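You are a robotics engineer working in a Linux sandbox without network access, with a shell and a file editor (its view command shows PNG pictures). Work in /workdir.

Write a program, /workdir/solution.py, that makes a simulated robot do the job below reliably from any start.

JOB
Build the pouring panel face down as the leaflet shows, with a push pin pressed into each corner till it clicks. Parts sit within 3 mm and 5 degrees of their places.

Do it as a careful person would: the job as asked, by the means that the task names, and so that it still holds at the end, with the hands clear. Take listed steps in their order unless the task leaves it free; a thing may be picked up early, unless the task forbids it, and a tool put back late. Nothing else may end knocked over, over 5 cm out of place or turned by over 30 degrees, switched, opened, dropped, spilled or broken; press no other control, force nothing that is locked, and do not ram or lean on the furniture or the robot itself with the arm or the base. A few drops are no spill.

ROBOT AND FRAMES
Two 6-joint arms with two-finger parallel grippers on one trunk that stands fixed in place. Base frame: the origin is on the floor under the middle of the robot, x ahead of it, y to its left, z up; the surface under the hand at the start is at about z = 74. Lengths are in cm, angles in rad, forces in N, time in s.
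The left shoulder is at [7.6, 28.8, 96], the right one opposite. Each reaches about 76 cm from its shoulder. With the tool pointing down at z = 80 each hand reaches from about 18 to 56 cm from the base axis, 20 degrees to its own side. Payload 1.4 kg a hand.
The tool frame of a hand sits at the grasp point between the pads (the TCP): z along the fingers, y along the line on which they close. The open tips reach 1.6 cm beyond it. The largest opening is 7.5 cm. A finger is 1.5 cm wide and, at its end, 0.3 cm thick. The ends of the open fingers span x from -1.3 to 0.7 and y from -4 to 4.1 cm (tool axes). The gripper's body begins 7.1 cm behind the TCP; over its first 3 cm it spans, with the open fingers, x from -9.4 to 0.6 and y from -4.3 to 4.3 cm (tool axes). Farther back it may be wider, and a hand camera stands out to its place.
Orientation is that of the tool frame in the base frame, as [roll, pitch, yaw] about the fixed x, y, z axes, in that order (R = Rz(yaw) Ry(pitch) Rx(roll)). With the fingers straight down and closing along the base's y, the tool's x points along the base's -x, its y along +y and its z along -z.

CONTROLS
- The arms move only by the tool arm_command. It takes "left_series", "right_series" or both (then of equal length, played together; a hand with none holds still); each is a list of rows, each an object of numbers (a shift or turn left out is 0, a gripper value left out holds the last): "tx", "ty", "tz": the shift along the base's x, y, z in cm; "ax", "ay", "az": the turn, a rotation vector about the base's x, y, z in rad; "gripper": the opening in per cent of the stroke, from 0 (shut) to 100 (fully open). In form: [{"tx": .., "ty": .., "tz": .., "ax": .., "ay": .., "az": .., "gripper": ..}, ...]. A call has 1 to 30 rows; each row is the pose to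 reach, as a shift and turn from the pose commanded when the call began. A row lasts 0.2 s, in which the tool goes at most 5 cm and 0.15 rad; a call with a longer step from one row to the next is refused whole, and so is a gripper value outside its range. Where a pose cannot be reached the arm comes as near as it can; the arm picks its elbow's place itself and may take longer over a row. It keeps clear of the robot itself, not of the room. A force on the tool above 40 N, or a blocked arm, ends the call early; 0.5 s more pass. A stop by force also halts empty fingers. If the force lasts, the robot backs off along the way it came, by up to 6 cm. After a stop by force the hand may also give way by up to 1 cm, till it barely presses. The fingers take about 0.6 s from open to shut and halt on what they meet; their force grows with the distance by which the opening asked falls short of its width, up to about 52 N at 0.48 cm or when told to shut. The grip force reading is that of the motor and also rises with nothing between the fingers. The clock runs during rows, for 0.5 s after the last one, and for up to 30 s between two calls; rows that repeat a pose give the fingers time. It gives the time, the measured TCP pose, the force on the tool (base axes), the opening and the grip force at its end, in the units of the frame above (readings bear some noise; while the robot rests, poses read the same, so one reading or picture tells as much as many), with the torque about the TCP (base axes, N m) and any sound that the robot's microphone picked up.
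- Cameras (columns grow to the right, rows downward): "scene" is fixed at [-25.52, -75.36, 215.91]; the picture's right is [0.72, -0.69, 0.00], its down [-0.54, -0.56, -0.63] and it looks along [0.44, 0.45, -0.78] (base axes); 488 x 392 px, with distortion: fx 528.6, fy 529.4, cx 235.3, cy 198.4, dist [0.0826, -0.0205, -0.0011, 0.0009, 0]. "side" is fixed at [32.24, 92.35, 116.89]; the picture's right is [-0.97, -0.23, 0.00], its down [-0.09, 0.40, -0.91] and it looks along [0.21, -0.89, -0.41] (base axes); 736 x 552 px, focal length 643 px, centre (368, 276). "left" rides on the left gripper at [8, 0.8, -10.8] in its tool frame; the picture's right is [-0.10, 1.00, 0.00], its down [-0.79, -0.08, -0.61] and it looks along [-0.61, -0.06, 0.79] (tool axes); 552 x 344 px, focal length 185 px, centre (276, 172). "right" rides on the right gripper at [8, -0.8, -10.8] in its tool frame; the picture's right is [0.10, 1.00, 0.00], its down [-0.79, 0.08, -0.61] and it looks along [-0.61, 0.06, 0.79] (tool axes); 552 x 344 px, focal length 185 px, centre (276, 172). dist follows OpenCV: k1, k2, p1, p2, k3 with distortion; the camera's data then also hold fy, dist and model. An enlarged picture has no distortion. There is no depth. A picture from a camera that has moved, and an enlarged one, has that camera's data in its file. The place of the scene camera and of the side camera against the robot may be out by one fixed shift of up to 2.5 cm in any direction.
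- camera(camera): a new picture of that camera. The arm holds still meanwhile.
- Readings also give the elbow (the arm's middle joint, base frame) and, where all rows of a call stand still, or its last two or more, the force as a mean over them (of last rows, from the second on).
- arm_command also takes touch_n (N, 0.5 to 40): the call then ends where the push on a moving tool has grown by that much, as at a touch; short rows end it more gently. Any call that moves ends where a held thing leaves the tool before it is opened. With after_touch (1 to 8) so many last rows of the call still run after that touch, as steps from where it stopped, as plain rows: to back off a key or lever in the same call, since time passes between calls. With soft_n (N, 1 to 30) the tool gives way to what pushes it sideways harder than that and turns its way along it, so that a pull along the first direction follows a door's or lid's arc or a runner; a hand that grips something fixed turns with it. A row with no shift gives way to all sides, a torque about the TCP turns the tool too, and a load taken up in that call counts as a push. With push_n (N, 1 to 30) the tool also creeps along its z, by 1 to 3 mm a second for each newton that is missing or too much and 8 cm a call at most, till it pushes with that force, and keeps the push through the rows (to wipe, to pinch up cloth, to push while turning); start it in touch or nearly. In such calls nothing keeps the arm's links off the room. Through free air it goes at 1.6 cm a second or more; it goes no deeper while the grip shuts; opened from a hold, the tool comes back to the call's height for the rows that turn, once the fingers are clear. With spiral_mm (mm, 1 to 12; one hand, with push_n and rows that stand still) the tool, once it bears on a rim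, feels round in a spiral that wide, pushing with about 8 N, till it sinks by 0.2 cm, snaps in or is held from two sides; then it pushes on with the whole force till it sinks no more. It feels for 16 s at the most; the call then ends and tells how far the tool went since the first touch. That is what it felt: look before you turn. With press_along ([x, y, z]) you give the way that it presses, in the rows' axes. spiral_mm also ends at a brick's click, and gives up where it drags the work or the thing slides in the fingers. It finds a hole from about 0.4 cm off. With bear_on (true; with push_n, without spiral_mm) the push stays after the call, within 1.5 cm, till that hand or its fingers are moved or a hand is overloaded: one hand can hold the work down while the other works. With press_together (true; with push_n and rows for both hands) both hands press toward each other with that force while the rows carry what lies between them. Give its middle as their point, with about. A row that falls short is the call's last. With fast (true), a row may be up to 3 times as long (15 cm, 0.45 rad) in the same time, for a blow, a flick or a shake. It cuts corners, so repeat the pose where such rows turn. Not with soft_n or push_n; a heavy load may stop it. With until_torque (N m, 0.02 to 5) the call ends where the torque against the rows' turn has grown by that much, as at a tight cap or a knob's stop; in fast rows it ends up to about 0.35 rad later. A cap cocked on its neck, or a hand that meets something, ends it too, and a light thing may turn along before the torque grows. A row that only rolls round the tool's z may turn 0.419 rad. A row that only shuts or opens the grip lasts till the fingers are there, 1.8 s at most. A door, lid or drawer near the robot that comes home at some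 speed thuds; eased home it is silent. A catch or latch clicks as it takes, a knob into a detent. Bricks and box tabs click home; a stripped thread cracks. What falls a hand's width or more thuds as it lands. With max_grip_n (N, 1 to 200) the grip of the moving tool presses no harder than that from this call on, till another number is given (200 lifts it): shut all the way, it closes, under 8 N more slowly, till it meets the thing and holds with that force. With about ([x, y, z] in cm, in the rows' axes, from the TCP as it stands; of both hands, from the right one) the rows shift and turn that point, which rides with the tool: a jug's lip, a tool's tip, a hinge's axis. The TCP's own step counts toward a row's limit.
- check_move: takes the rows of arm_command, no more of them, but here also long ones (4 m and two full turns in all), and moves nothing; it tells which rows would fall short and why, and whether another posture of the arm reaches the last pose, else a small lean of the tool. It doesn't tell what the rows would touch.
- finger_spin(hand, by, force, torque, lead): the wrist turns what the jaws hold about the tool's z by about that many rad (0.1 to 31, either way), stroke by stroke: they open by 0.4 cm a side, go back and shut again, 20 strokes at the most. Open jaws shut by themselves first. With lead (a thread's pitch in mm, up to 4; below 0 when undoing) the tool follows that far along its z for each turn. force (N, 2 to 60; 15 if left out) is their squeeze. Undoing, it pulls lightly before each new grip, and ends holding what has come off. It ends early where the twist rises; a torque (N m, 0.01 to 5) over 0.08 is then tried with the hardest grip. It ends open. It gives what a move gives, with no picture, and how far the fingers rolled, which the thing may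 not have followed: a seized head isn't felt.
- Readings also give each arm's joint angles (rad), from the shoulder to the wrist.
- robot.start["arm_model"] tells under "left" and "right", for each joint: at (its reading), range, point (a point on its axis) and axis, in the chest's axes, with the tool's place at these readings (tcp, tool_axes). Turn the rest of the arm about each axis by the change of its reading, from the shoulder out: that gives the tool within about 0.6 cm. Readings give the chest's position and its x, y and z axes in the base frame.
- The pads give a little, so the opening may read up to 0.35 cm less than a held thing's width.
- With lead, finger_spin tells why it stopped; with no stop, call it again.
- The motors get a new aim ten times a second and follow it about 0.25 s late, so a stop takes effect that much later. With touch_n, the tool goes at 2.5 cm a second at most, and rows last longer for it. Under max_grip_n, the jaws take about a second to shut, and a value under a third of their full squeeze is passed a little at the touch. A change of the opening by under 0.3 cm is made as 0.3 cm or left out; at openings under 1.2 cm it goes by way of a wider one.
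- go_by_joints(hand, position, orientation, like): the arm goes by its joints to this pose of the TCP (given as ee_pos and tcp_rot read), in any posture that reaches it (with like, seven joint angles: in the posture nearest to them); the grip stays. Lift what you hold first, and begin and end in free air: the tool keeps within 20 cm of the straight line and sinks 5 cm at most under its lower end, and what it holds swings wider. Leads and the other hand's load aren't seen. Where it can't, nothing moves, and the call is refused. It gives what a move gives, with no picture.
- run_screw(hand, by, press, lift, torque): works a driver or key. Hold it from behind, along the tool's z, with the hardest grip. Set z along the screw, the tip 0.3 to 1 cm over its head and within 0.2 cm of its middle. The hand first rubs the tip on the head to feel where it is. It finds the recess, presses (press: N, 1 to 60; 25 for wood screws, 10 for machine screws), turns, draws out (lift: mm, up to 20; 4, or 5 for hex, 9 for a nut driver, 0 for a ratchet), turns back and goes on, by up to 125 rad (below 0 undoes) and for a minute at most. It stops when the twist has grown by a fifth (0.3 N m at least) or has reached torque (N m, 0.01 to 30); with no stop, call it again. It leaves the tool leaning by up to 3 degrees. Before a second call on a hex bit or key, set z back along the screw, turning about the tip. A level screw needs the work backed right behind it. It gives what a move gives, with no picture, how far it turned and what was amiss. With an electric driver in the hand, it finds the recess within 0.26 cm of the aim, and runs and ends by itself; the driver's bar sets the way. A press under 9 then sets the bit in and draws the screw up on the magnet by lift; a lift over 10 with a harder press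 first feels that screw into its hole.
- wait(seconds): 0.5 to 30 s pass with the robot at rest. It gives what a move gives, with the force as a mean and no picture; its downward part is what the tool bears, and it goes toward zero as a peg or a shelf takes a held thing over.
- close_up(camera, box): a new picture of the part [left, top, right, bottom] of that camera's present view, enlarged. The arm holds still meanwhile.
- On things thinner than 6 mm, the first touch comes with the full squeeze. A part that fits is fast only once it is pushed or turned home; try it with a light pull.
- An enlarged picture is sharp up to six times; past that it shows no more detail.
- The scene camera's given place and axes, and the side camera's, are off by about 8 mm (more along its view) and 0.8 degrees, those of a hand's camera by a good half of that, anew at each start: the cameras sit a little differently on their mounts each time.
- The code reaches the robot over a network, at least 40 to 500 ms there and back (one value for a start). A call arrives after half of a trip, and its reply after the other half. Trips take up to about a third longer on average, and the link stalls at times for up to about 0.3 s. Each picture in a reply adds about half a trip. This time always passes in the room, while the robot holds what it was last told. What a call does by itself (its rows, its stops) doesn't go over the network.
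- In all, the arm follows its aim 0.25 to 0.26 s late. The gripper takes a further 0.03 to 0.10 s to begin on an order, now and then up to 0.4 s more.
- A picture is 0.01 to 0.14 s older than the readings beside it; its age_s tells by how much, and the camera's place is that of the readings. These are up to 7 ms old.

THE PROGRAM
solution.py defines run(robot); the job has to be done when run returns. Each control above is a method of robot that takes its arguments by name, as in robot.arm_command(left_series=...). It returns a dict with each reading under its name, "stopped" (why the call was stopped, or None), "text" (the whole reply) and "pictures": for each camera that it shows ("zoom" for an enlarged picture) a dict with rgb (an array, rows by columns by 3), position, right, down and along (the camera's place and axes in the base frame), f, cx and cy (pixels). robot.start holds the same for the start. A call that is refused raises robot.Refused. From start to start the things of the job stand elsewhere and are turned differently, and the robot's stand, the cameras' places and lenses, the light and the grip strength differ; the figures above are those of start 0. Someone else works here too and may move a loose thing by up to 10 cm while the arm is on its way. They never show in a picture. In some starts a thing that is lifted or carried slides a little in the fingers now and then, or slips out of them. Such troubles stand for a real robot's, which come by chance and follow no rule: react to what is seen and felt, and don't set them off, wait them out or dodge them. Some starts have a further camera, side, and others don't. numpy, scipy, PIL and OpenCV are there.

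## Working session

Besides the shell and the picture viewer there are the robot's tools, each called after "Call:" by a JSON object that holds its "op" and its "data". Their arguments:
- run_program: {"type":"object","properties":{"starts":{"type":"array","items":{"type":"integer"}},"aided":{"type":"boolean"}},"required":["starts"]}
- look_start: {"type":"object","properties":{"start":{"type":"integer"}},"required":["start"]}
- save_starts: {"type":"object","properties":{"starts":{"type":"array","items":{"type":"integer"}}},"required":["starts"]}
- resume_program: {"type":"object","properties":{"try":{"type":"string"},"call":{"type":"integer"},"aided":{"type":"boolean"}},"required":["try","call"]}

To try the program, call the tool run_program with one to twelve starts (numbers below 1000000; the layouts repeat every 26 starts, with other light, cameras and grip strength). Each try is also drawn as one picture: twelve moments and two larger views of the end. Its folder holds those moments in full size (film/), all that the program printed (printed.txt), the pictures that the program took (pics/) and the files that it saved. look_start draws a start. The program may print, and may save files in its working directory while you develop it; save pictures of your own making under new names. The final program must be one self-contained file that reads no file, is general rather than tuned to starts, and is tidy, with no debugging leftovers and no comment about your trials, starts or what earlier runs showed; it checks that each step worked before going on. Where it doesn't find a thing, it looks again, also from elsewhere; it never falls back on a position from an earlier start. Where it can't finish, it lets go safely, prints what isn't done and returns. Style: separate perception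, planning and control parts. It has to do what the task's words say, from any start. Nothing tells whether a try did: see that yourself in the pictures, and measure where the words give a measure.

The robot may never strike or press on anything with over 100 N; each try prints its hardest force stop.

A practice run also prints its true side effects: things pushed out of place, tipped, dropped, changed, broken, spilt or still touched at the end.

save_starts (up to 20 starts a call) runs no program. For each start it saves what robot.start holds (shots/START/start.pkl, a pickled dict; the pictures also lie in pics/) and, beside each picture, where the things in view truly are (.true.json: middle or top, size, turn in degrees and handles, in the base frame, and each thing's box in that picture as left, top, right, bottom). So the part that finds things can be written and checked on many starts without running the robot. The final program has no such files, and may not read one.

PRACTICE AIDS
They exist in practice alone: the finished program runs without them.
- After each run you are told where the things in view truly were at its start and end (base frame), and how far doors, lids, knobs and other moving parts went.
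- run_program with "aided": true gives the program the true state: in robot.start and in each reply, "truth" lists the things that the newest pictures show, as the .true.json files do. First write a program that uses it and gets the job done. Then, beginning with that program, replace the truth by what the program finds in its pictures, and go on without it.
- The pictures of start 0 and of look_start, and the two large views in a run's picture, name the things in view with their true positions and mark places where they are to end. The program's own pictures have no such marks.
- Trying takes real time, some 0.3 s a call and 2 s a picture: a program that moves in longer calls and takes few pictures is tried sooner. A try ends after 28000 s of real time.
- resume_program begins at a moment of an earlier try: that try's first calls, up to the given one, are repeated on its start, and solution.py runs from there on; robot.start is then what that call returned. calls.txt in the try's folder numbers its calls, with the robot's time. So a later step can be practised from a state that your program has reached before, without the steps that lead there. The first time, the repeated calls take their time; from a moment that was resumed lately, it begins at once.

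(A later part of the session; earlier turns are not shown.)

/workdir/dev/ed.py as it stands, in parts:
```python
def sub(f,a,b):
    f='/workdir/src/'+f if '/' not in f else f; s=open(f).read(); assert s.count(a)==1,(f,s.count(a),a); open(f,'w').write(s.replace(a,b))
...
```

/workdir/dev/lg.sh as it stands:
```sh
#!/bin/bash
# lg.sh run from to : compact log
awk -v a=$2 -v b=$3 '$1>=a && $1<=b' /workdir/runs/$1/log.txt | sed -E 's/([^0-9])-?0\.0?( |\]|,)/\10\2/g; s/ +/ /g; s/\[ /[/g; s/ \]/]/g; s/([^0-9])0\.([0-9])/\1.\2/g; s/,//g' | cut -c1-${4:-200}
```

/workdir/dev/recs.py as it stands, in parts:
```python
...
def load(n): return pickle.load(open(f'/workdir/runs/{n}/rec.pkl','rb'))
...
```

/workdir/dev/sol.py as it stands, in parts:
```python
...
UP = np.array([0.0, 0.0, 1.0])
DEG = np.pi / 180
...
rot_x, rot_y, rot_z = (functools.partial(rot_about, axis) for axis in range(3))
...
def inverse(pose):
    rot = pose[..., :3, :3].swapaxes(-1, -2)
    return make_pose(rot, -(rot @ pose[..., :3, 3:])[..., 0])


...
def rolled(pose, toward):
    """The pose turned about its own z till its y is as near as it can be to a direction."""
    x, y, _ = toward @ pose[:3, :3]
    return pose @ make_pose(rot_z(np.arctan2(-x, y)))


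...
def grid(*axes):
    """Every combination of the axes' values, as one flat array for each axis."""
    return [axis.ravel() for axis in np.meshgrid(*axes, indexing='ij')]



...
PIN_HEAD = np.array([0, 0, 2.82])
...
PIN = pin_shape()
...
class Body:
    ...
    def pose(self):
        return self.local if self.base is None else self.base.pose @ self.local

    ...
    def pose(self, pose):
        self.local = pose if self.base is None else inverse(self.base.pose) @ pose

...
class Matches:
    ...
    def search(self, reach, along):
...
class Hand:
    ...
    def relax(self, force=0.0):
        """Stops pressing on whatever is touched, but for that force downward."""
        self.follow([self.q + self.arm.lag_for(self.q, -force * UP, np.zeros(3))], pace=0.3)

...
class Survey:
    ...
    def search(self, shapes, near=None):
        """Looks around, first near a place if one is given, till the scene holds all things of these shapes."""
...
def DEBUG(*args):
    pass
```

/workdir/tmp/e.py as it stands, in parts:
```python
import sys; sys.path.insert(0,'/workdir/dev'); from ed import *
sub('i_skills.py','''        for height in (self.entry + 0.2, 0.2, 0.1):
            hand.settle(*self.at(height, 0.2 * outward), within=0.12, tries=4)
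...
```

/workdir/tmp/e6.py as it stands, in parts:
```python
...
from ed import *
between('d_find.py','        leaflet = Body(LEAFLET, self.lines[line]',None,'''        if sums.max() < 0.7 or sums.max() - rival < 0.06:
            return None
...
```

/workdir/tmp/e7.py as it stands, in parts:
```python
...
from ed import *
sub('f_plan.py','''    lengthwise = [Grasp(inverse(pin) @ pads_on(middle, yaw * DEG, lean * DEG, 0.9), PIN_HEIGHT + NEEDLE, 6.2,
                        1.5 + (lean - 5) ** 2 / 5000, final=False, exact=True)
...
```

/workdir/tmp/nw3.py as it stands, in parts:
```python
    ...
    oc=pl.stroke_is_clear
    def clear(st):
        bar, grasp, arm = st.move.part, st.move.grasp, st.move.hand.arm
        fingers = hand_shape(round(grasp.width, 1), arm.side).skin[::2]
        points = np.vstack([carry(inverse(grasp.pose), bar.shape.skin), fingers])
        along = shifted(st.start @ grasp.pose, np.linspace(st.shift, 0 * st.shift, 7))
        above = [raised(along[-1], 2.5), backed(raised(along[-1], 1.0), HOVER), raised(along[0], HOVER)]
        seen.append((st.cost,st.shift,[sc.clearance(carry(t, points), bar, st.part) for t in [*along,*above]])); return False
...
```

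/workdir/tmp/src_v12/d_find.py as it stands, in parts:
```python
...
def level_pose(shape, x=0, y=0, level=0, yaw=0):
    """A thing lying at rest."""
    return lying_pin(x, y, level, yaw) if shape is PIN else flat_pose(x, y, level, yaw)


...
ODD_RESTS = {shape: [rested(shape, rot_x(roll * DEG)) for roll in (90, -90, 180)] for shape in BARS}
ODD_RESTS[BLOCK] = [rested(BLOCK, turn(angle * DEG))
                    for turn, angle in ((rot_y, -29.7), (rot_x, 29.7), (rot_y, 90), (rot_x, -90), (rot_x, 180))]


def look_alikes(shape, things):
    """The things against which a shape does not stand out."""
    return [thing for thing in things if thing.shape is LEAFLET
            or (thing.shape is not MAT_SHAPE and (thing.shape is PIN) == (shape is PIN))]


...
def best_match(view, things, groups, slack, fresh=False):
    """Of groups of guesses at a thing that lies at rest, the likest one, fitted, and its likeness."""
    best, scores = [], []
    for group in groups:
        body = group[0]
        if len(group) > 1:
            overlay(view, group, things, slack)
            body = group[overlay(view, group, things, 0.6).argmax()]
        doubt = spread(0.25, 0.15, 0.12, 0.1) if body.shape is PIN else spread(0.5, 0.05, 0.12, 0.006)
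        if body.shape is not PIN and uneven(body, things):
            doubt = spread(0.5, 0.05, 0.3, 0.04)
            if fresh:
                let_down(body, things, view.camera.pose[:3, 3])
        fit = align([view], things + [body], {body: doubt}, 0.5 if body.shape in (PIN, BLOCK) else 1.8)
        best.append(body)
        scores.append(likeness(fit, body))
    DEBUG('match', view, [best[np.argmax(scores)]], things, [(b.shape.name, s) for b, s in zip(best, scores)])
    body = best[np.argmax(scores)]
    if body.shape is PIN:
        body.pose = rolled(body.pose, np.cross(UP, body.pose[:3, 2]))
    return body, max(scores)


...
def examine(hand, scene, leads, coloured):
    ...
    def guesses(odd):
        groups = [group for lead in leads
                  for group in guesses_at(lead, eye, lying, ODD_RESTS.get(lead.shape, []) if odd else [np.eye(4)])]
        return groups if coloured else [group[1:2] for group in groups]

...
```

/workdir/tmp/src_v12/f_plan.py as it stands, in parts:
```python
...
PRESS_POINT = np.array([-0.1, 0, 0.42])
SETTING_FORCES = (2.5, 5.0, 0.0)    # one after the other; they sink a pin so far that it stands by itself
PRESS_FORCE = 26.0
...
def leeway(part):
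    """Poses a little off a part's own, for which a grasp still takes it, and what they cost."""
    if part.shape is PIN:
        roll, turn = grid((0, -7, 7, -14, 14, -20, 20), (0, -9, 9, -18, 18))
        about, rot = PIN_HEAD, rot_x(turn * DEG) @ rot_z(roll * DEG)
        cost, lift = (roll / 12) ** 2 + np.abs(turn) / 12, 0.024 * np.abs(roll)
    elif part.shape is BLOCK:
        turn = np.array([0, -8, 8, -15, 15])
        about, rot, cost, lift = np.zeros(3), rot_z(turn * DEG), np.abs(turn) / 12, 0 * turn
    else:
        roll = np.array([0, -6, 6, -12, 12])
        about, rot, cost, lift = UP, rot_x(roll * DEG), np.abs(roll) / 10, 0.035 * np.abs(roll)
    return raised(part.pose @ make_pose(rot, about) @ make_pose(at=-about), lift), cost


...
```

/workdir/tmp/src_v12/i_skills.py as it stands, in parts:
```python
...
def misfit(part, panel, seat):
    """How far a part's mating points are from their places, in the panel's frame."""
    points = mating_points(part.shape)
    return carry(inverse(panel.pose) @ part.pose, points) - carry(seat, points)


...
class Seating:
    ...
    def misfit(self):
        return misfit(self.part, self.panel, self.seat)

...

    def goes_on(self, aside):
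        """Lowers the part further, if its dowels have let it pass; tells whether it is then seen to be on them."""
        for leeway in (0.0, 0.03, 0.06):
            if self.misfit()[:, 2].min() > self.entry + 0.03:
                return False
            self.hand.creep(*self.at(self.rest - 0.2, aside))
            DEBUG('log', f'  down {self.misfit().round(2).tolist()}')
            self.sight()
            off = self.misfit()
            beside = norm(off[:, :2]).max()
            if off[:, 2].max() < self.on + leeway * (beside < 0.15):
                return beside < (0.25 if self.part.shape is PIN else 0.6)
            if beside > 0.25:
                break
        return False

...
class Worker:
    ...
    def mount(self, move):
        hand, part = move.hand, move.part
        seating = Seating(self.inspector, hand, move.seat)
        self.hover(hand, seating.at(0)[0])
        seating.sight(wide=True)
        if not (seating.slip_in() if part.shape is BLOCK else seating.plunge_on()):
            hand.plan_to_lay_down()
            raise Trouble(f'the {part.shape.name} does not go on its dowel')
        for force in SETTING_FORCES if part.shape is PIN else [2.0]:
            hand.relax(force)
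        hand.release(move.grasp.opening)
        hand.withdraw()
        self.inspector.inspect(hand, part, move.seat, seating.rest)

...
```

```bash
cd /workdir; sed -i 's/def clear(st):/def clear(st,room):/' tmp/nw3.py; time python3 tmp/nw3.py 067_start251:264 067_start251:411 2>&1 | cut -c1-260; cat tmp/nw4.py; cat tmp/cov.py
```

```text
067_start251:264 rack [ 65.76 -40.58  74.03] [ 69.53 -18.54  75.74]
pin [ 69.48 -26.34  73.98] [ 73.13 -22.37  76.57] axis [ 0.62  0.78 -0.08]
  grasp 7 False 2.0 False [ 0.06  1.32  0.75  0.33  1.26 -0.47]
  grasp 7 False 2.1 False [ 0.03  1.39  0.62  0.47  1.08 -0.81]
  grasp 7 False 2.3 False [ 0.05  1.3   0.81  0.3   1.21 -0.66]
  grasp 7 False 2.5 False [ 0.03  1.42  0.55  0.5   1.13 -0.61]
  grasp 7 False 2.9 False [ 0.04  1.28  0.85  0.28  1.13 -0.85]
150
-3.7 [1.11 6.3  0.  ] [0.38 0.37 0.37 0.37 0.36 0.3  0.12 2.   2.   2.  ]
-1.0 [0.76 4.33 0.  ] [0.37 0.37 0.37 0.36 0.36 0.25 0.12 2.   2.   2.  ]
-0.1 [1.63 9.26 0.  ] [0.45 0.45 0.38 0.37 0.37 0.36 0.12 2.   2.   2.  ]
0.4 [ 2.15 12.21  0.  ] [0.45 0.45 0.45 0.38 0.37 0.36 0.12 2.   2.   2.  ]
-3.7 [1.11 6.3  0.  ] [0.38 0.37 0.37 0.37 0.36 0.3  0.12 2.   2.   2.  ]
067_start251:411 rack [ 65.76 -40.58  74.03] [ 69.53 -18.54  75.74]
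pin [ 69.48 -26.34  73.98] [ 73.13 -22.37  76.57] axis [ 0.62  0.78 -0.08]
  grasp 7 False 2.0 False [ 0.06  1.32  0.75  0.33  1.26 -0.47]
  grasp 7 False 2.1 False [ 0.03  1.39  0.62  0.47  1.08 -0.81]
  grasp 7 False 2.3 False [ 0.05  1.3   0.81  0.3   1.21 -0.66]
  grasp 7 False 2.5 False [ 0.03  1.42  0.55  0.5   1.13 -0.61]
  grasp 7 False 2.9 False [ 0.04  1.28  0.85  0.28  1.13 -0.85]
158
-1.2 [1.11 6.3  0.  ] [ 0.28  0.1   0.01  0.01  0.01  0.   -0.    1.25  2.    2.  ]
-1.2 [1.11 6.3  0.  ] [ 0.28  0.1   0.01  0.01  0.01  0.   -0.    1.25  2.    2.  ]
-0.9 [1.11 6.3  0.  ] [ 0.28  0.1   0.01  0.01  0.01  0.   -0.    1.25  2.    2.  ]
-0.2 [ 2.15 12.21  0.  ] [ 0.45  0.45  0.37  0.24  0.01  0.01 -0.    1.25  2.    2.  ]
-0.2 [ 2.15 12.21  0.  ] [ 0.45  0.45  0.37  0.24  0.01  0.01 -0.    1.25  2.    2.  ]
import sys; sys.path.insert(0,'/workdir/dev')
from exp_job import *
sol.DEBUG=lambda *a:None
pin = lying_pin(0, 0, 0, 0); middle=carry(pin, PIN.middle); print(middle, carry(pin,[0,0,-NEEDLE]),carry(pin,PIN_HEAD))
for a in sys.argv[1:]:
    run,n=a.split(':')
    job=load_state(f'/workdir/runs/{run}/st/{n}.pkl'); sc,pl=job.scene,job.planner
    h=pl.hands[0]; skin=hand_shape(6.2,h.arm.side).skin; tips=skin[:,2]>-1.25
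    for p in pl.stranded():
      for side in (-1,1):
       for lean in (35,40,45,50):
        for ahead in (0,0.35,-0.35,0.55,-0.55):
            g=inverse(pin)@pads_on(middle+(0,side*ahead,0),side*np.pi/2,lean*DEG,0.9); t=p.pose@g
            c=pl.effort(h,t[None])[0]
            if np.isfinite(c): print(a,side,lean,ahead,round(c,2),'room',round(sc.room(carry(t,skin),p),2),'body',round(sc.clearance(carry(t,skin[~tips]),p),2),'tips',round(sc.clearance(carry(backed(t,.55),skin[tips]),p),2),hand_fits(sc,h.arm,t,6.2,p),'needle in tool',carry(inverse(g),[0,0,-NEEDLE]))
import os; os.environ["OMP_NUM_THREADS"]=os.environ["OPENBLAS_NUM_THREADS"]="1"
import sys; sys.path.insert(0,'/workdir/dev')
from exp_job import *
import multiprocessing as mp
sol.DEBUG=lambda *a:None
def one(t):
    a,shape,yaw,along=t
    run,n=a.split(':')
    job=load_state(f'/workdir/runs/{run}/st/{n}.pkl'); sc,pl=job.scene,job.planner
    rack=sc.parts(RACK)[0]; p=max((q for q in sc.lying() if q.shape is PIN),key=lambda q:q.middle[0])
    for q in sc.lying():
        if q is not p and q.shape not in BARS and pl.distance(q.middle)>60: sc.things.remove(q)
    if shape=='b': sc.things.remove(p); p=Body(BLOCK,p.pose); sc.things.append(p)
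    pose=flat_pose(0,0,TABLE_Z,yaw*DEG)@level_pose(p.shape); p.pose=pose
    p.pose=shifted(p.pose,np.r_[(rack.middle+(7,along,0)-p.middle)[:2],0])
    while rack.clearance(carry(p.pose,p.shape.skin),3)>0.06: p.pose=shifted(p.pose,(-0.05,0,0))
    if pl.within_reach(p.shape,p.pose): return ' take '
    s=cheapest_of(pl.strokes())
    return f'{s.cost:3.0f}/{s.shift[1]:+2.0f}' if s else '  --  '
if __name__=='__main__':
  A=range(-12,13,3)
  with mp.Pool(os.cpu_count()) as pool:
    for a in sys.argv[1:]:
        for shape,yaw in [('p',0),('p',45),('p',90),('p',135),('p',180),('p',270),('b',0),('b',30)]:
            print(a[-7:],shape,f'{yaw:3d}',*pool.map(one,[(a,shape,yaw,al) for al in A]),flush=True)
real	0m14.003s
user	0m14.752s
sys	0m0.195s
```

View /workdir/runs/067_start251/film/04_521s.png

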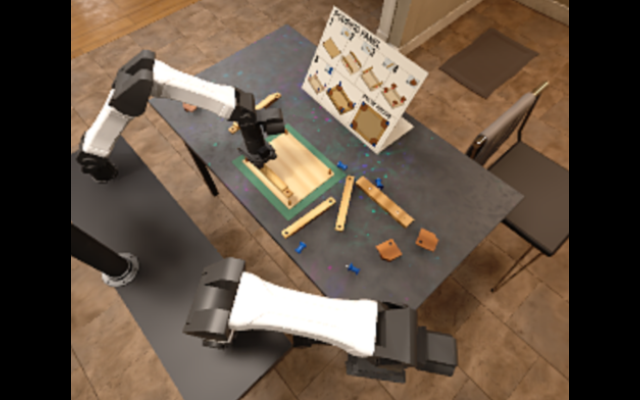

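```bash
cd /workdir; cat src/g_control.py; python3 - <<'E'
import glob,re,numpy as np
rows=[]
def vec(l): return np.array(eval(re.search(r'\[\[.*?\]\]',l).group(0))[0])
for f in sorted(glob.glob('/workdir/runs/0[56]*/log.txt')):
    cur=None
    for l in open(f):
        w=l.split()
        if len(w)<2 or not w[0].isdigit(): continue
        if w[1] in('mount','pick','lay','look'):
            if cur: rows.append(cur)
            cur=None
        if w[1]=='mount' and w[2]=='push': cur=dict(id=f.split('/')[-2]+' '+w[0],seen=None,down=None,i=[],snap=False,tr=False)
        elif cur and w[1]=='seen': cur['seen']=vec(l)
        elif cur and w[1]=='down': cur['down']=vec(l)
        elif cur and w[1]=='inspect': cur['i'].append(vec(l)[2])
        elif cur and w[1]=='!' and 'snap' in l: cur['snap']=True
        elif cur and w[1]=='TROUBLE': cur['tr']=True
    if cur: rows.append(cur)
ok=[r for r in rows if r['snap'] and r['seen'] is not None]
print(len(rows),len(ok))
print('seen z',np.sort([r['seen'][2] for r in ok])[:20])
print('down z',np.sort([r['down'][2] for r in ok])[:20])
print('beside',np.sort([np.hypot(*r['seen'][:2]) for r in ok])[-20:].round(2))
print('insp z',np.sort([r['i'][0] for r in ok])[:20])
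for r in rows:
    if not r['snap']: print(r)
E
```

```text
# ================================================================== control

class Hand:
    """Moves one arm and its fingers, and takes pictures with its camera."""

    ROW_KEYS = ('tx', 'ty', 'tz', 'ax', 'ay', 'az')
    TIPS = np.array([(0.1, -1, FINGER_TIP), (0.1, 1, FINGER_TIP)])
    TOUCH = 3.2         # an upward force that the joints' friction does not account for
    LAG_LIMIT = 11.3    # with its aim farther off than this, the arm counts as blocked

    def __init__(self, robot, name):
        self.robot, self.name = robot, name
        self.arm = Arm(name, robot.start)
        self.q = self.aim = self.goal = self.arm.solve(read_pose(robot.start, name))
        self.play = 0.0
        self.gain = 1.0
        self.load = self.gripped = None     # the part in the fingers, and its pose there when it last moved
        self.grasp = None                   # how that part was meant to be taken
        self.heard = ''
        self.stopped = False
        self.note(robot.start)
        picture = robot.start['pictures'][name]
        self.lens = dict(picture, rgb=np.zeros_like(picture['rgb']))

    def listen(self, reply):
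        self.heard += str(reply.get('heard') or '')
        return reply

    def note(self, reply):
        q = self.arm.solve(read_pose(reply, self.name), least_bend=0.0)
        self.play = float(np.clip(self.play + (q[0] - self.q[0]) / self.arm.errors[PLAY], -1, 1))
        self.q, self.reply = q, self.listen(reply)
        self.gap = reply[self.name + '_finger_gap']
        self.pose = self.arm.tool(q, self.play)

    def send(self, aims, gap=None, **options):
        """Plays one row for each set of joint angles."""
        for begin in range(0, len(aims), 30):
            chunk = np.array(aims[begin:begin + 30])
            steps = step_between(self.arm.frames(self.aim)[-1], self.arm.frames(chunk)[-1])
            rows = [dict(zip(self.ROW_KEYS, map(float, step))) for step in steps]
            if gap is not None:
                rows[0]['gripper'] = float(np.clip(100 * gap / FULL_GAP, 0, 100))
            self.note(self.robot.arm_command(**{self.name + '_series': rows}, **options))
            self.aim = chunk[-1]
            if self.reply['stopped'] or 'out of reach' in self.reply['text']:
                self.aim, self.goal, self.stopped = self.q, self.q, True
                raise Trouble(f'the {self.name} arm was stopped: {self.reply["stopped"] or "out of reach"}')

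    def follow(self, path, pace=1.0, rest=2, keep_trim=False, **options):
        """Runs along joint angles, easing in and out. The trim is what the aim needs beyond the goal."""
        trim = (self.aim - self.goal) * keep_trim
        corners = np.vstack([self.aim, np.array(path) + trim])
        fine = np.vstack([np.linspace(a, b, 12, endpoint=False) for a, b in zip(corners, corners[1:])] + [corners[-1]])
        poses = self.arm.frames(fine)[-1]
        steps = step_between(poses[:-1], poses[1:])
        turns = np.maximum(norm(steps[:, 3:]), np.abs(np.diff(fine, axis=0)).max(1))
        effort = np.maximum(norm(steps[:, :3]) / 4, turns / 0.12)
        done = np.r_[0, np.cumsum(effort / pace + 1e-9)]
        count = int(done[-1]) + 1 + 2 * (done[-1] > 1.5)
        speed = np.minimum(np.minimum(np.arange(count), np.arange(count)[::-1]) + 1, 3)
        times = np.r_[np.cumsum(speed) / speed.sum(), np.ones(rest)] * done[-1]
        self.goal = np.array(path[-1])
        self.send(np.array([np.interp(times, done, joint) for joint in fine.T]).T, **options)

    def travel(self, path, **options):
        """Follows a path through free air, and makes sure that it has got there."""
        for _ in range(3):
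            self.follow(path, **options)
            if np.abs(self.q - self.goal).max() < 0.035:
                return
            self.aim, path = self.q, path[-1:]
        raise Trouble(f'the {self.name} arm does not get where it should')

    def slide(self, pose, pace=0.4, keep_trim=True, **options):
        """Takes the tool straight to a pose."""
        start = self.arm.tool(self.goal)
        step = step_between(start, pose)
        count = int(max(norm(step[:3]), norm(step[3:]) * 10)) + 1
        poses = np.array([nudged(start, step * (k + 1) / count) for k in range(count)])
        self.follow(self.arm.bounded(self.arm.motors_for(poses)), pace, keep_trim=keep_trim, **options)

    def miss(self, pose, points):
        """Where points of the tool frame are, less where they would be at pose."""
        return carry(self.pose, points) - carry(pose, points)

    def edge_to(self, pose):
        """A short move that also makes up for some of what the joints' friction has held back."""
        error = self.goal - self.q
        error[0] += self.play * self.arm.errors[PLAY]
        old, self.goal = self.goal, self.arm.bounded(self.arm.motors_for(pose))
        self.send([self.aim + self.goal - old + np.clip(0.6 * error, -0.015, 0.015)] * 2)

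    def settle(self, pose, points=TIPS, within=0.08, tries=12, way=-UP, depth=0.2):
        """Edges toward a pose till the points are that near their places, across the way down and in depth."""
        for _ in range(tries):
            miss = self.miss(pose, points)
            if norm(miss + miss[:, 2:] * way).max() < within and np.abs(miss[:, 2]).max() < depth:
                break
            self.edge_to(pose)

    def plunge(self, turn, pose, points):
        """Lowers points to their height at pose by one joint, while friction keeps the other joints still."""
        depth = self.miss(pose, points)[:, 2].mean()
        self.goal = self.goal + depth * turn
        for _ in range(int(depth / 0.3) + 4):
            self.send([self.aim + 0.3 * turn])
            if self.miss(pose, points)[:, 2].mean() < 0.05:
                break

    def creep(self, pose, points=TIPS):
        """Goes down to a pose in short steps, till something holds the points up; tells how much too high they end."""
        start = self.arm.tool(self.goal)
        way = step_between(start, pose)
        count, done = int(norm(way[:3]) / 0.33) + 1, 1
        for _ in range(count + 6):
            goal = nudged(start, way * done / count)
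            self.edge_to(goal)
            behind = self.miss(goal, points)[:, 2].max() > 0.5
            done += not behind
            if done > count or (behind and self.reply[self.name + '_force'][2] > self.TOUCH):
                break
        return self.miss(pose, points)[:, 2].max()

    def push_down(self, pose, point, most):
        """Presses a point of the tool down with a growing force, till it snaps; tells whether it did.

        Far from the shoulder the arm gives way too much for a plumb push, so there it also pushes a little outward.
        """
        q = self.arm.motors_for(pose)
        outward = unit((pose[:3, 3] - self.arm.root) * (1, 1, 0))
        self.heard = ''
        for force in np.linspace(0, most, int(most / 4) + 1)[1:]:
            lags = (self.arm.lag_for(q, force * (slant * outward - UP), point) for slant in np.linspace(0, 0.35, 15))
            lag = next((lag for lag in lags if norm(lag @ self.arm.slope(q, point)) < self.LAG_LIMIT), None)
            if lag is None:
                break
            self.follow([q + lag], pace=0.3, rest=3)
            DEBUG('log', f'   push {force:.0f} {self.miss(pose, point).round(2)} {self.reply[self.name + "_force"]}')
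            if 'snap' in self.heard or self.miss(pose, point)[2] < -1.8:
                break
        self.follow([q], pace=0.4)
        return 'snap' in self.heard

    def relax(self, force=0.0):
        """Stops pressing on whatever is touched, but for that force downward."""
        self.follow([self.q + self.arm.lag_for(self.q, -force * UP, np.zeros(3))], pace=0.3)

    def withdraw(self, by=HOVER):
        """Goes straight up with a load or shut fingers, and along the pads with open ones."""
        self.goal = self.q
        self.slide((raised if self.load or self.gap < 1 else backed)(self.pose, by), pace=0.5, keep_trim=False)

    def resync(self):
        """After a stop the robot's aim is not known exactly, so it is set anew, in free air."""
        pose = self.arm.frames(self.q)[-1]
        self.aim = self.goal = self.q
        self.note(self.robot.go_by_joints(
            hand=self.name, position=pose[:3, 3].tolist(), like=np.insert(self.q, 2, 0).tolist(),
            orientation=Rotation.from_matrix(pose[:3, :3]).as_euler('xyz').tolist()))
        self.stopped = False

    def grip(self, gap):
        self.send([self.aim] * 4, gap=gap)

    def hold(self, part, grasp):
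        self.load, self.grasp = part, grasp
        part.ride_on(self)
        self.gripped = part.local

    def plan_to_lay_down(self):
        """Notes that the part is not to be mounted as it is held."""
        self.grasp = self.grasp._replace(final=False)

    def release(self, gap):
        part, self.load = self.load, None
        part.ride_on(None)
        self.grip(gap)

    def camera(self):
        mount = self.arm.mount()
        return Camera(self.pose @ mount, [(hand_shape(round(self.gap + 0.1, 1), self.arm.side), inverse(mount))])

    def in_view(self, camera):
        return camera.bodies() + [self.load] * (self.load is not None)

    def look(self, points=None, camera=None, margin=1.0):
        """A picture; with points, enlarged to the part of the view that holds them and a margin."""
        camera = camera or self.camera()
        if points is None:
            return View(self.listen(self.robot.camera(camera=self.name))['pictures'][self.name], camera, self.gain)
        whole = View(self.lens, camera)
        pixels, depth = whole.project(np.atleast_2d(points))
        pixels = np.clip(pixels, 0, whole.size)
        low, high = pixels.min(0), pixels.max(0)
        share = np.clip(((high - low + 2 * margin * whole.focal / max(depth.min(), 8)) / whole.size).max(), 1 / 6, 1)
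        corner = np.clip((low + high - share * whole.size) / 2, 0, (1 - share) * whole.size)
        box = [int(v) for v in (*corner, *(corner + share * whole.size))]
        return View(self.listen(self.robot.close_up(camera=self.name, box=box))['pictures']['zoom'], camera, self.gain)
171 158
seen z [0.67 0.81 0.82 0.83 0.84 0.84 0.84 0.85 0.85 0.86 0.86 0.86 0.86 0.86
 0.86 0.86 0.87 0.87 0.87 0.87]
down z [0.68 0.75 0.77 0.78 0.79 0.79 0.8  0.8  0.8  0.8  0.81 0.81 0.81 0.81
 0.81 0.81 0.81 0.81 0.81 0.82]
beside [0.17 0.17 0.18 0.18 0.18 0.18 0.18 0.18 0.18 0.2  0.21 0.21 0.21 0.21
 0.22 0.22 0.22 0.23 0.24 0.24]
insp z [0.52 0.55 0.61 0.61 0.62 0.63 0.66 0.68 0.68 0.72 0.77 0.79 0.79 0.79
 0.8  0.8  0.8  0.8  0.81 0.81]
{'id': '054_start208 947', 'seen': array([ 0.12, -0.03,  0.95]), 'down': array([0.1 , 0.03, 0.87]), 'i': [np.float64(0.91), np.float64(0.93), np.float64(0.73), np.float64(1.41), np.float64(0.18), np.float64(0.16)], 'snap': False, 'tr': True}
{'id': '054_start210 900', 'seen': array([ 0.02, -0.11,  1.93]), 'down': array([0.09, 0.16, 0.83]), 'i': [], 'snap': False, 'tr': True}
{'id': '054_start210 1130', 'seen': array([0.15, 0.35, 1.23]), 'down': array([0.12, 0.34, 1.15]), 'i': [], 'snap': False, 'tr': True}
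{'id': '054_start215 646', 'seen': array([0.06, 0.06, 0.72]), 'down': array([-0.01,  0.02,  0.66]), 'i': [np.float64(0.46), np.float64(0.5), np.float64(0.05), np.float64(-0.17)], 'snap': False, 'tr': True}
{'id': '054_start217 855', 'seen': array([0.15, 0.07, 0.99]), 'down': array([0.16, 0.05, 1.  ]), 'i': [np.float64(0.98), np.float64(1.02), np.float64(0.9), np.float64(0.84), np.float64(-0.17), np.float64(0.08)], 'snap': False, 'tr': True}
{'id': '058_start217 855', 'seen': array([0.08, 0.07, 0.89]), 'down': array([ 0.11, -0.01,  0.92]), 'i': [], 'snap': False, 'tr': True}
{'id': '058_start217 889', 'seen': array([-0.03,  0.18,  0.48]), 'down': array([-0.03,  0.17,  0.82]), 'i': [], 'snap': False, 'tr': False}
{'id': '059_start217 855', 'seen': array([0.21, 0.17, 2.48]), 'down': array([0.14, 0.08, 0.85]), 'i': [], 'snap': False, 'tr': False}
{'id': '063_start222 808', 'seen': array([0.11, 0.09, 0.88]), 'down': array([0.09, 0.09, 0.85]), 'i': [], 'snap': False, 'tr': True}
{'id': '063_start230 923', 'seen': array([-0.04,  0.11,  0.93]), 'down': array([-0.06,  0.1 ,  0.85]), 'i': [], 'snap': False, 'tr': True}
{'id': '063_start231 877', 'seen': array([ 0.07, -0.09,  0.99]), 'down': array([ 0.08, -0.12,  0.98]), 'i': [], 'snap': False, 'tr': True}
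{'id': '067_start238 765', 'seen': array([-0.07, -0.19,  1.51]), 'down': array([0.02, 0.02, 1.  ]), 'i': [], 'snap': False, 'tr': True}
{'id': '067_start251 995', 'seen': array([0.21, 0.11, 0.64]), 'down': array([0.21, 0.06, 0.64]), 'i': [np.float64(0.11), np.float64(0.2), np.float64(-0.05)], 'snap': False, 'tr': True}
```

```bash
cd /workdir; dev/lg.sh 054_start215 646 720 200; cat tmp/rd.py; python3 - <<'E'
import glob,re,pickle,numpy as np
def vec(l): return np.array(eval(re.search(r'\[\[.*?\]\]',l).group(0))[0])
rows=[]
for f in sorted(glob.glob('/workdir/runs/067*/log.txt')):
    rep=pickle.load(open(f.replace('log.txt','replies.pkl'),'rb'))
    cur=None
    for l in open(f):
        w=l.split()
        if len(w)<2 or not w[0].isdigit(): continue
        if w[1]=='mount' and w[2]=='push': cur=dict(hand=w[4])
        elif cur and w[1]=='seen': cur['n']=int(w[0]); cur['z']=vec(l)[2]
        elif cur and w[1]=='TROUBLE': cur=None
        elif cur and w[1]=='inspect':
            n=cur['n']; h=cur['hand']
            if not rows: print(type(rep), len(rep), list(rep[n].keys()) if isinstance(rep[n],dict) else rep[n])
            g=lambda k: rep[k] if isinstance(rep[k],dict) else rep[k][-1]
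            z=[g(k)[h+'_ee_pos'][2] for k in range(n-1,n+4)]
            rows.append((f.split('/')[-2],n,cur['z'],np.round(np.array(z[1:])-z[0],2),vec(l)[2])); cur=None
for r in rows: print(*r)
E
```

```text
 646 load .85/.84/.84 all .85 gap 1.89 slip [.01 -.41 -.15 .08 .04 -.13] 
 646 mount push pin right cost .2 from [53. 11. 79.] to [47. -1. 77.] relay False q [.71 .65 2.3 -1. 1.8 .4]
 649 load .80/.80 all .87 gap 1.89 slip [-.04 0 .05 0 0 0] panel [.04 -.18 -.04]
 649 seen [[.3 -.55 5.29]]
 654 load .77/.77 all .87 gap 1.89 slip [-.02 .01 .04 0 0 0] panel [-.06 .02 .04]
 654 seen [[-.21 -.04 1.51]]
 659 entry [[0 -.02 1.62]] joint 1 way [-.28 -.23 -1.] aside [0 -0 0]
 665 plunged [[.1 -.01 .92]]
 666 down [[.28 .07 .91]]
 667 load .60/.61 all .80 gap 1.89 slip [-.23 .07 .22 -.01 -.01 .01] panel [-.07 -.03 -.07]
 667 seen [[.55 .23 1.12]]
 673 load .52/.52 all .81 gap 1.89 slip [.11 .09 .01 -.01 .01 .04] panel [.06 .07 .04]
 673 seen [[-.89 -.21 1.24]]
 684 entry [[-.17 -.07 1.51]] joint 1 way [-.27 -.24 -1.] aside [-.2 -.11 0]
 690 plunged [[-.06 .02 1.06]]
 691 down [[-.01 .02 .66]]
 692 load .49/.49 all .76 gap 1.89 slip [.11 .15 .01 -.02 .01 .06] panel [-.16 -.02 -.06]
 692 seen [[.06 .06 .72]]
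 697 inspect .41 all .79 off [[.01 -.04 .46]] tilt [.11 .05]
 697 inspect .49 all .80 off [[.95 .35 .5]] tilt [-.06 -.02]
 697 TROUBLE a push pin is not to be seen on its seat
 701 inspect .43 all .69 off [[.07 .01 .05]] tilt [-.05 -.02]
 701 inspect .79 all .75 off [[.53 .27 -.17]] tilt [-.12 -.07]
 701 TROUBLE a push pin does not sit right
 701 pick push pin left cost .2 from [47. -1. 79.] to [47. -1. 77.] relay False q [.89 .77 1.7 .14 2.52 .94]
 704 confirm .95 moved [-.01 .03 -.06 .37 .21 -2.91]
 704 pick push pin left cost 16.3 from [47. -1. 79.] to [47. -1. 77.] relay False q [.98 1.18 1.05 1.03 2.43 -1.45]
 706 confirm .92 moved [-.15 .01 -.07 -.01 .01 .03]
 708 confirm .88 moved [-.02 -.08 .01 0 0 -.03]
 720 grip 1.93 of 2.0 miss [-.04 -.16 -.08] z [-.38 -.63 -.68] y [-.74 .65 -.19]
import pickle,sys
run,a,b,h=sys.argv[1],int(sys.argv[2]),int(sys.argv[3]),sys.argv[4]
f=open(f'/workdir/runs/{run}/replies.pkl','rb')
while True:
    try: n,k,o=pickle.load(f)
    except EOFError: break
    if a<=n<=b and 'clock' in o: print(n,o['clock'],o[h+'_ee_pos'],o[h+'_tcp_rot'],o[h+'_force'],o[h+'_finger_gap'],o[h+'_finger_force'],o.get('heard') or '')Traceback (most recent call last):
  File "<stdin>", line 15, in <module>
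IndexError: tuple index out of range
```

```bash
cd /workdir; cat > tmp/setz.py <<'E'
import glob,re,pickle,sys,numpy as np
def vec(l): return np.array(eval(re.search(r'\[\[.*?\]\]',l).group(0))[0])
rows=[]
for f in sorted(glob.glob(f'/workdir/runs/{sys.argv[1]}*/log.txt')):
    fh=open(f.replace('log.txt','replies.pkl'),'rb'); rep={}
    while True:
        try: n,k,o=pickle.load(fh)
        except EOFError: break
        if 'clock' in o: rep[n]=o
    cur=None
    for l in open(f):
        w=l.split()
        if len(w)<2 or not w[0].isdigit(): continue
        if w[1]=='mount' and w[2]=='push': cur=dict(hand=w[4])
        elif cur and w[1]=='seen': cur['n']=int(w[0]); cur['z']=vec(l)[2]
        elif cur and w[1]=='TROUBLE': cur=None
        elif cur and w[1]=='inspect':
            n=cur['n']; h=cur['hand']
            z=[rep[k][h+'_ee_pos'][2] for k in range(n-1,n+4) if k in rep]
            rows.append((f.split('/')[-2],n,cur['z'],np.round(cur['z']+np.array(z[1:])-z[0],2),vec(l)[2])); cur=None
for r in sorted(rows,key=lambda r:r[3].min()): print(*r)
E
python3 tmp/setz.py 067 | head -12;  python3 tmp/setz.py 063 | head -6; python3 tmp/rd.py 067_start251 1011 1020 left
```

```text
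067_start251 1015 0.64 [ 0.47 -0.01  0.06] 0.11
067_start236 911 0.93 [0.79 0.44 0.69] 0.62
067_start234 1021 1.0 [0.85 0.64 0.87] 0.8
067_start236 1173 1.01 [0.86 0.68 0.84] 0.82
067_start238 855 0.95 [0.86 0.68 0.89] 0.82
067_start234 1133 0.94 [0.85 0.69 0.84] 0.79
067_start236 1025 0.95 [0.82 0.69 0.77] 0.79
067_start232 856 0.81 [0.82 0.7  0.82] 0.8
067_start235 671 0.94 [0.89 0.7  0.98] 0.83
067_start235 830 0.95 [0.95 0.72 0.91] 0.82
067_start239 555 0.86 [0.83 0.73 0.88] 0.82
067_start232 767 0.87 [0.87 0.74 0.96] 0.84
063_start230 740 0.95 [ 0.31  0.49 -1.8 ] 0.52
063_start230 835 0.99 [ 0.33  0.49 -1.51] 0.55
063_start224 563 0.99 [ 0.54  0.58 -1.19] 0.68
063_start231 1151 0.88 [ 0.42  0.57 -0.49] 0.61
063_start224 762 0.95 [ 0.5   0.61 -0.16] 0.61
063_start228 740 0.95 [ 0.68  0.8  -0.07] 0.81
1011 1577.6 [38.77, 12.77, 81.98] [2.999, 1.173, -2.738] [-0.3, 1.5, 2.5] 1.87 56.1 
1012 1578.5 [38.77, 12.74, 81.76] [2.986, 1.175, -2.747] [-0.7, 0.7, 3.2] 1.87 56.2 
1013 1579.7 [38.78, 12.74, 81.66] [3.005, 1.175, -2.73] [1.4, -1.9, 0.7] 1.87 55.7 
1014 1580.9 [38.75, 12.76, 81.62] [3.021, 1.176, -2.714] [0.6, -1.3, 1.0] 1.87 55.6 
1016 1583.2 [38.75, 12.95, 81.45] [3.062, 1.174, -2.667] [0.8, 0.1, 0.4] 1.87 56.3 
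1017 1584.8 [38.66, 12.99, 80.97] [3.082, 1.15, -2.646] [0.7, -0.7, 2.9] 1.87 55.4 
1018 1587.0 [38.77, 13.15, 81.04] [3.112, 1.156, -2.607] [-0.4, 0.2, -0.2] 1.87 55.9 
1019 1588.7 [38.76, 13.17, 81.05] [3.101, 1.155, -2.618] [0.5, -1.0, -1.4] 3.47 0.0 
1020 1591.1 [38.72, 13.42, 86.1] [3.094, 1.159, -2.619] [-0.4, 0.0, -2.6] 3.47 0.0 
```

```bash
cd /workdir; cat dev/ed.py; nproc; python3 - <<'E'
import sys; sys.path.insert(0,'dev')
from ed import *
sub('i_skills.py','''    def goes_on(self, aside):''','''    def bears_a_push(self):
        """A pin in its dowel bears a push, and then stands by itself; one beside the dowel sinks right down."""
        for force in SETTING_FORCES:
            self.hand.relax(force)
        DEBUG('log', f'  set {self.misfit().round(2).tolist()}')
        return self.misfit()[0, 2] > 0.35

    def goes_on(self, aside):''')
sub('i_skills.py','''                return beside < (0.25 if self.part.shape is PIN else 0.6)''','''                return beside < 0.25 and self.bears_a_push() if self.part.shape is PIN else beside < 0.6''')
sub('i_skills.py','''        for force in SETTING_FORCES if part.shape is PIN else [2.0]:
            hand.relax(force)
''','''        if part.shape is not PIN:
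            hand.relax(2.0)
''')
sub('f_plan.py','''SETTING_FORCES = (2.5, 5.0, 0.0)    # one after the other; they sink a pin so far that it stands by itself''','''SETTING_FORCES = (2.5, 5.0, 0.0)''')
sub('d_find.py','''        body.pose = rolled(body.pose, np.cross(UP, body.pose[:3, 2]))''','''        body.pose = rolled(body.pose, (0, 1, 0) if upright(body) else np.cross(UP, body.pose[:3, 2]))''')
sub('d_find.py','''def look_alikes(''','''def upright(body):
    return body.pose[2, 2] > 0.8


def look_alikes(''')
sub('d_find.py','''(rot_x, -90), (rot_x, 180))]
''','''(rot_x, -90), (rot_x, 180))]
ODD_RESTS[PIN] = [inverse(level_pose(PIN))]
''')
sub('d_find.py','ODD_RESTS.get(lead.shape, [])','ODD_RESTS.get(lead.shape, [])')
sub('f_plan.py','''    if part.shape is PIN:
        roll, turn = grid((0, -7''','''    if part.shape is PIN and upright(part):
        roll, turn = grid(np.arange(0, 360, 15), (0, -9, 9))
        about, rot, cost, lift = PIN_HEAD, rot_z(roll * DEG) @ rot_x(turn * DEG), np.abs(turn) / 12, 0 * turn
    elif part.shape is PIN:
        roll, turn = grid((0, -7''')
E
python3 dev/build.py exp_job; time python3 tmp/cov.py 067_start251:264 067_start251:411
```

```text
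def sub(f,a,b):
    f='/workdir/src/'+f if '/' not in f else f; s=open(f).read(); assert s.count(a)==1,(f,s.count(a),a); open(f,'w').write(s.replace(a,b))
def between(f,a,b,new):
    f='/workdir/src/'+f if '/' not in f else f; s=open(f).read(); assert s.count(a)==1,(f,s.count(a),a); i=s.index(a); j=len(s) if b is None else s.index(b,i); open(f,'w').write(s[:i]+new+s[j:])
2
251:264 p   0  take   take   take   take   take   take   take   take   take 
251:264 p  45  take    --     --     --     --     --    -4/-4 -16/+9  take 
251:264 p  90  take   take   take   take   take   take   take   take   take 
251:264 p 135  take  -10/-6 -12/-9 -15/-12 -10/-12  -8/-6  -3/-6  -7/+4   --  
251:264 p 180  -6/-2  -7/-6 -10/-9 -12/-12 -13/-12  -3/-6  -9/+6  -7/+4 -11/+6
251:264 p 270  take   take   take   take   take   take   take   take   take 
251:264 b   0  take   take   take   take   take   take   take   take   take 
251:264 b  30 -10/-8  take   take   take   take   take   take   take   take 
251:411 p   0  take   take   take   take   take   take   take   take   take 
251:411 p  45  take    --     --     --     --     --     --     --    take 
251:411 p  90  take   take   take   take   take   take   take   take   take 
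251:411 p 135  take  -11/-6 -13/-9 -16/-12 -11/-12  -6/+6  -8/+9  -7/+4   --  
251:411 p 180  -7/-2  -8/-6 -11/-9 -13/-12 -14/-12  -2/+6  -9/+6  -7/+4 -11/+9
251:411 p 270  take   take   take   take   take   take   take   take   take 
251:411 b   0  take   take   take   take   take   take   take   take   take 
251:411 b  30 -11/-8  take   take   take   take   take   take   take   take 
real	2m22.834s
user	4m3.314s
sys	0m2.764s
```

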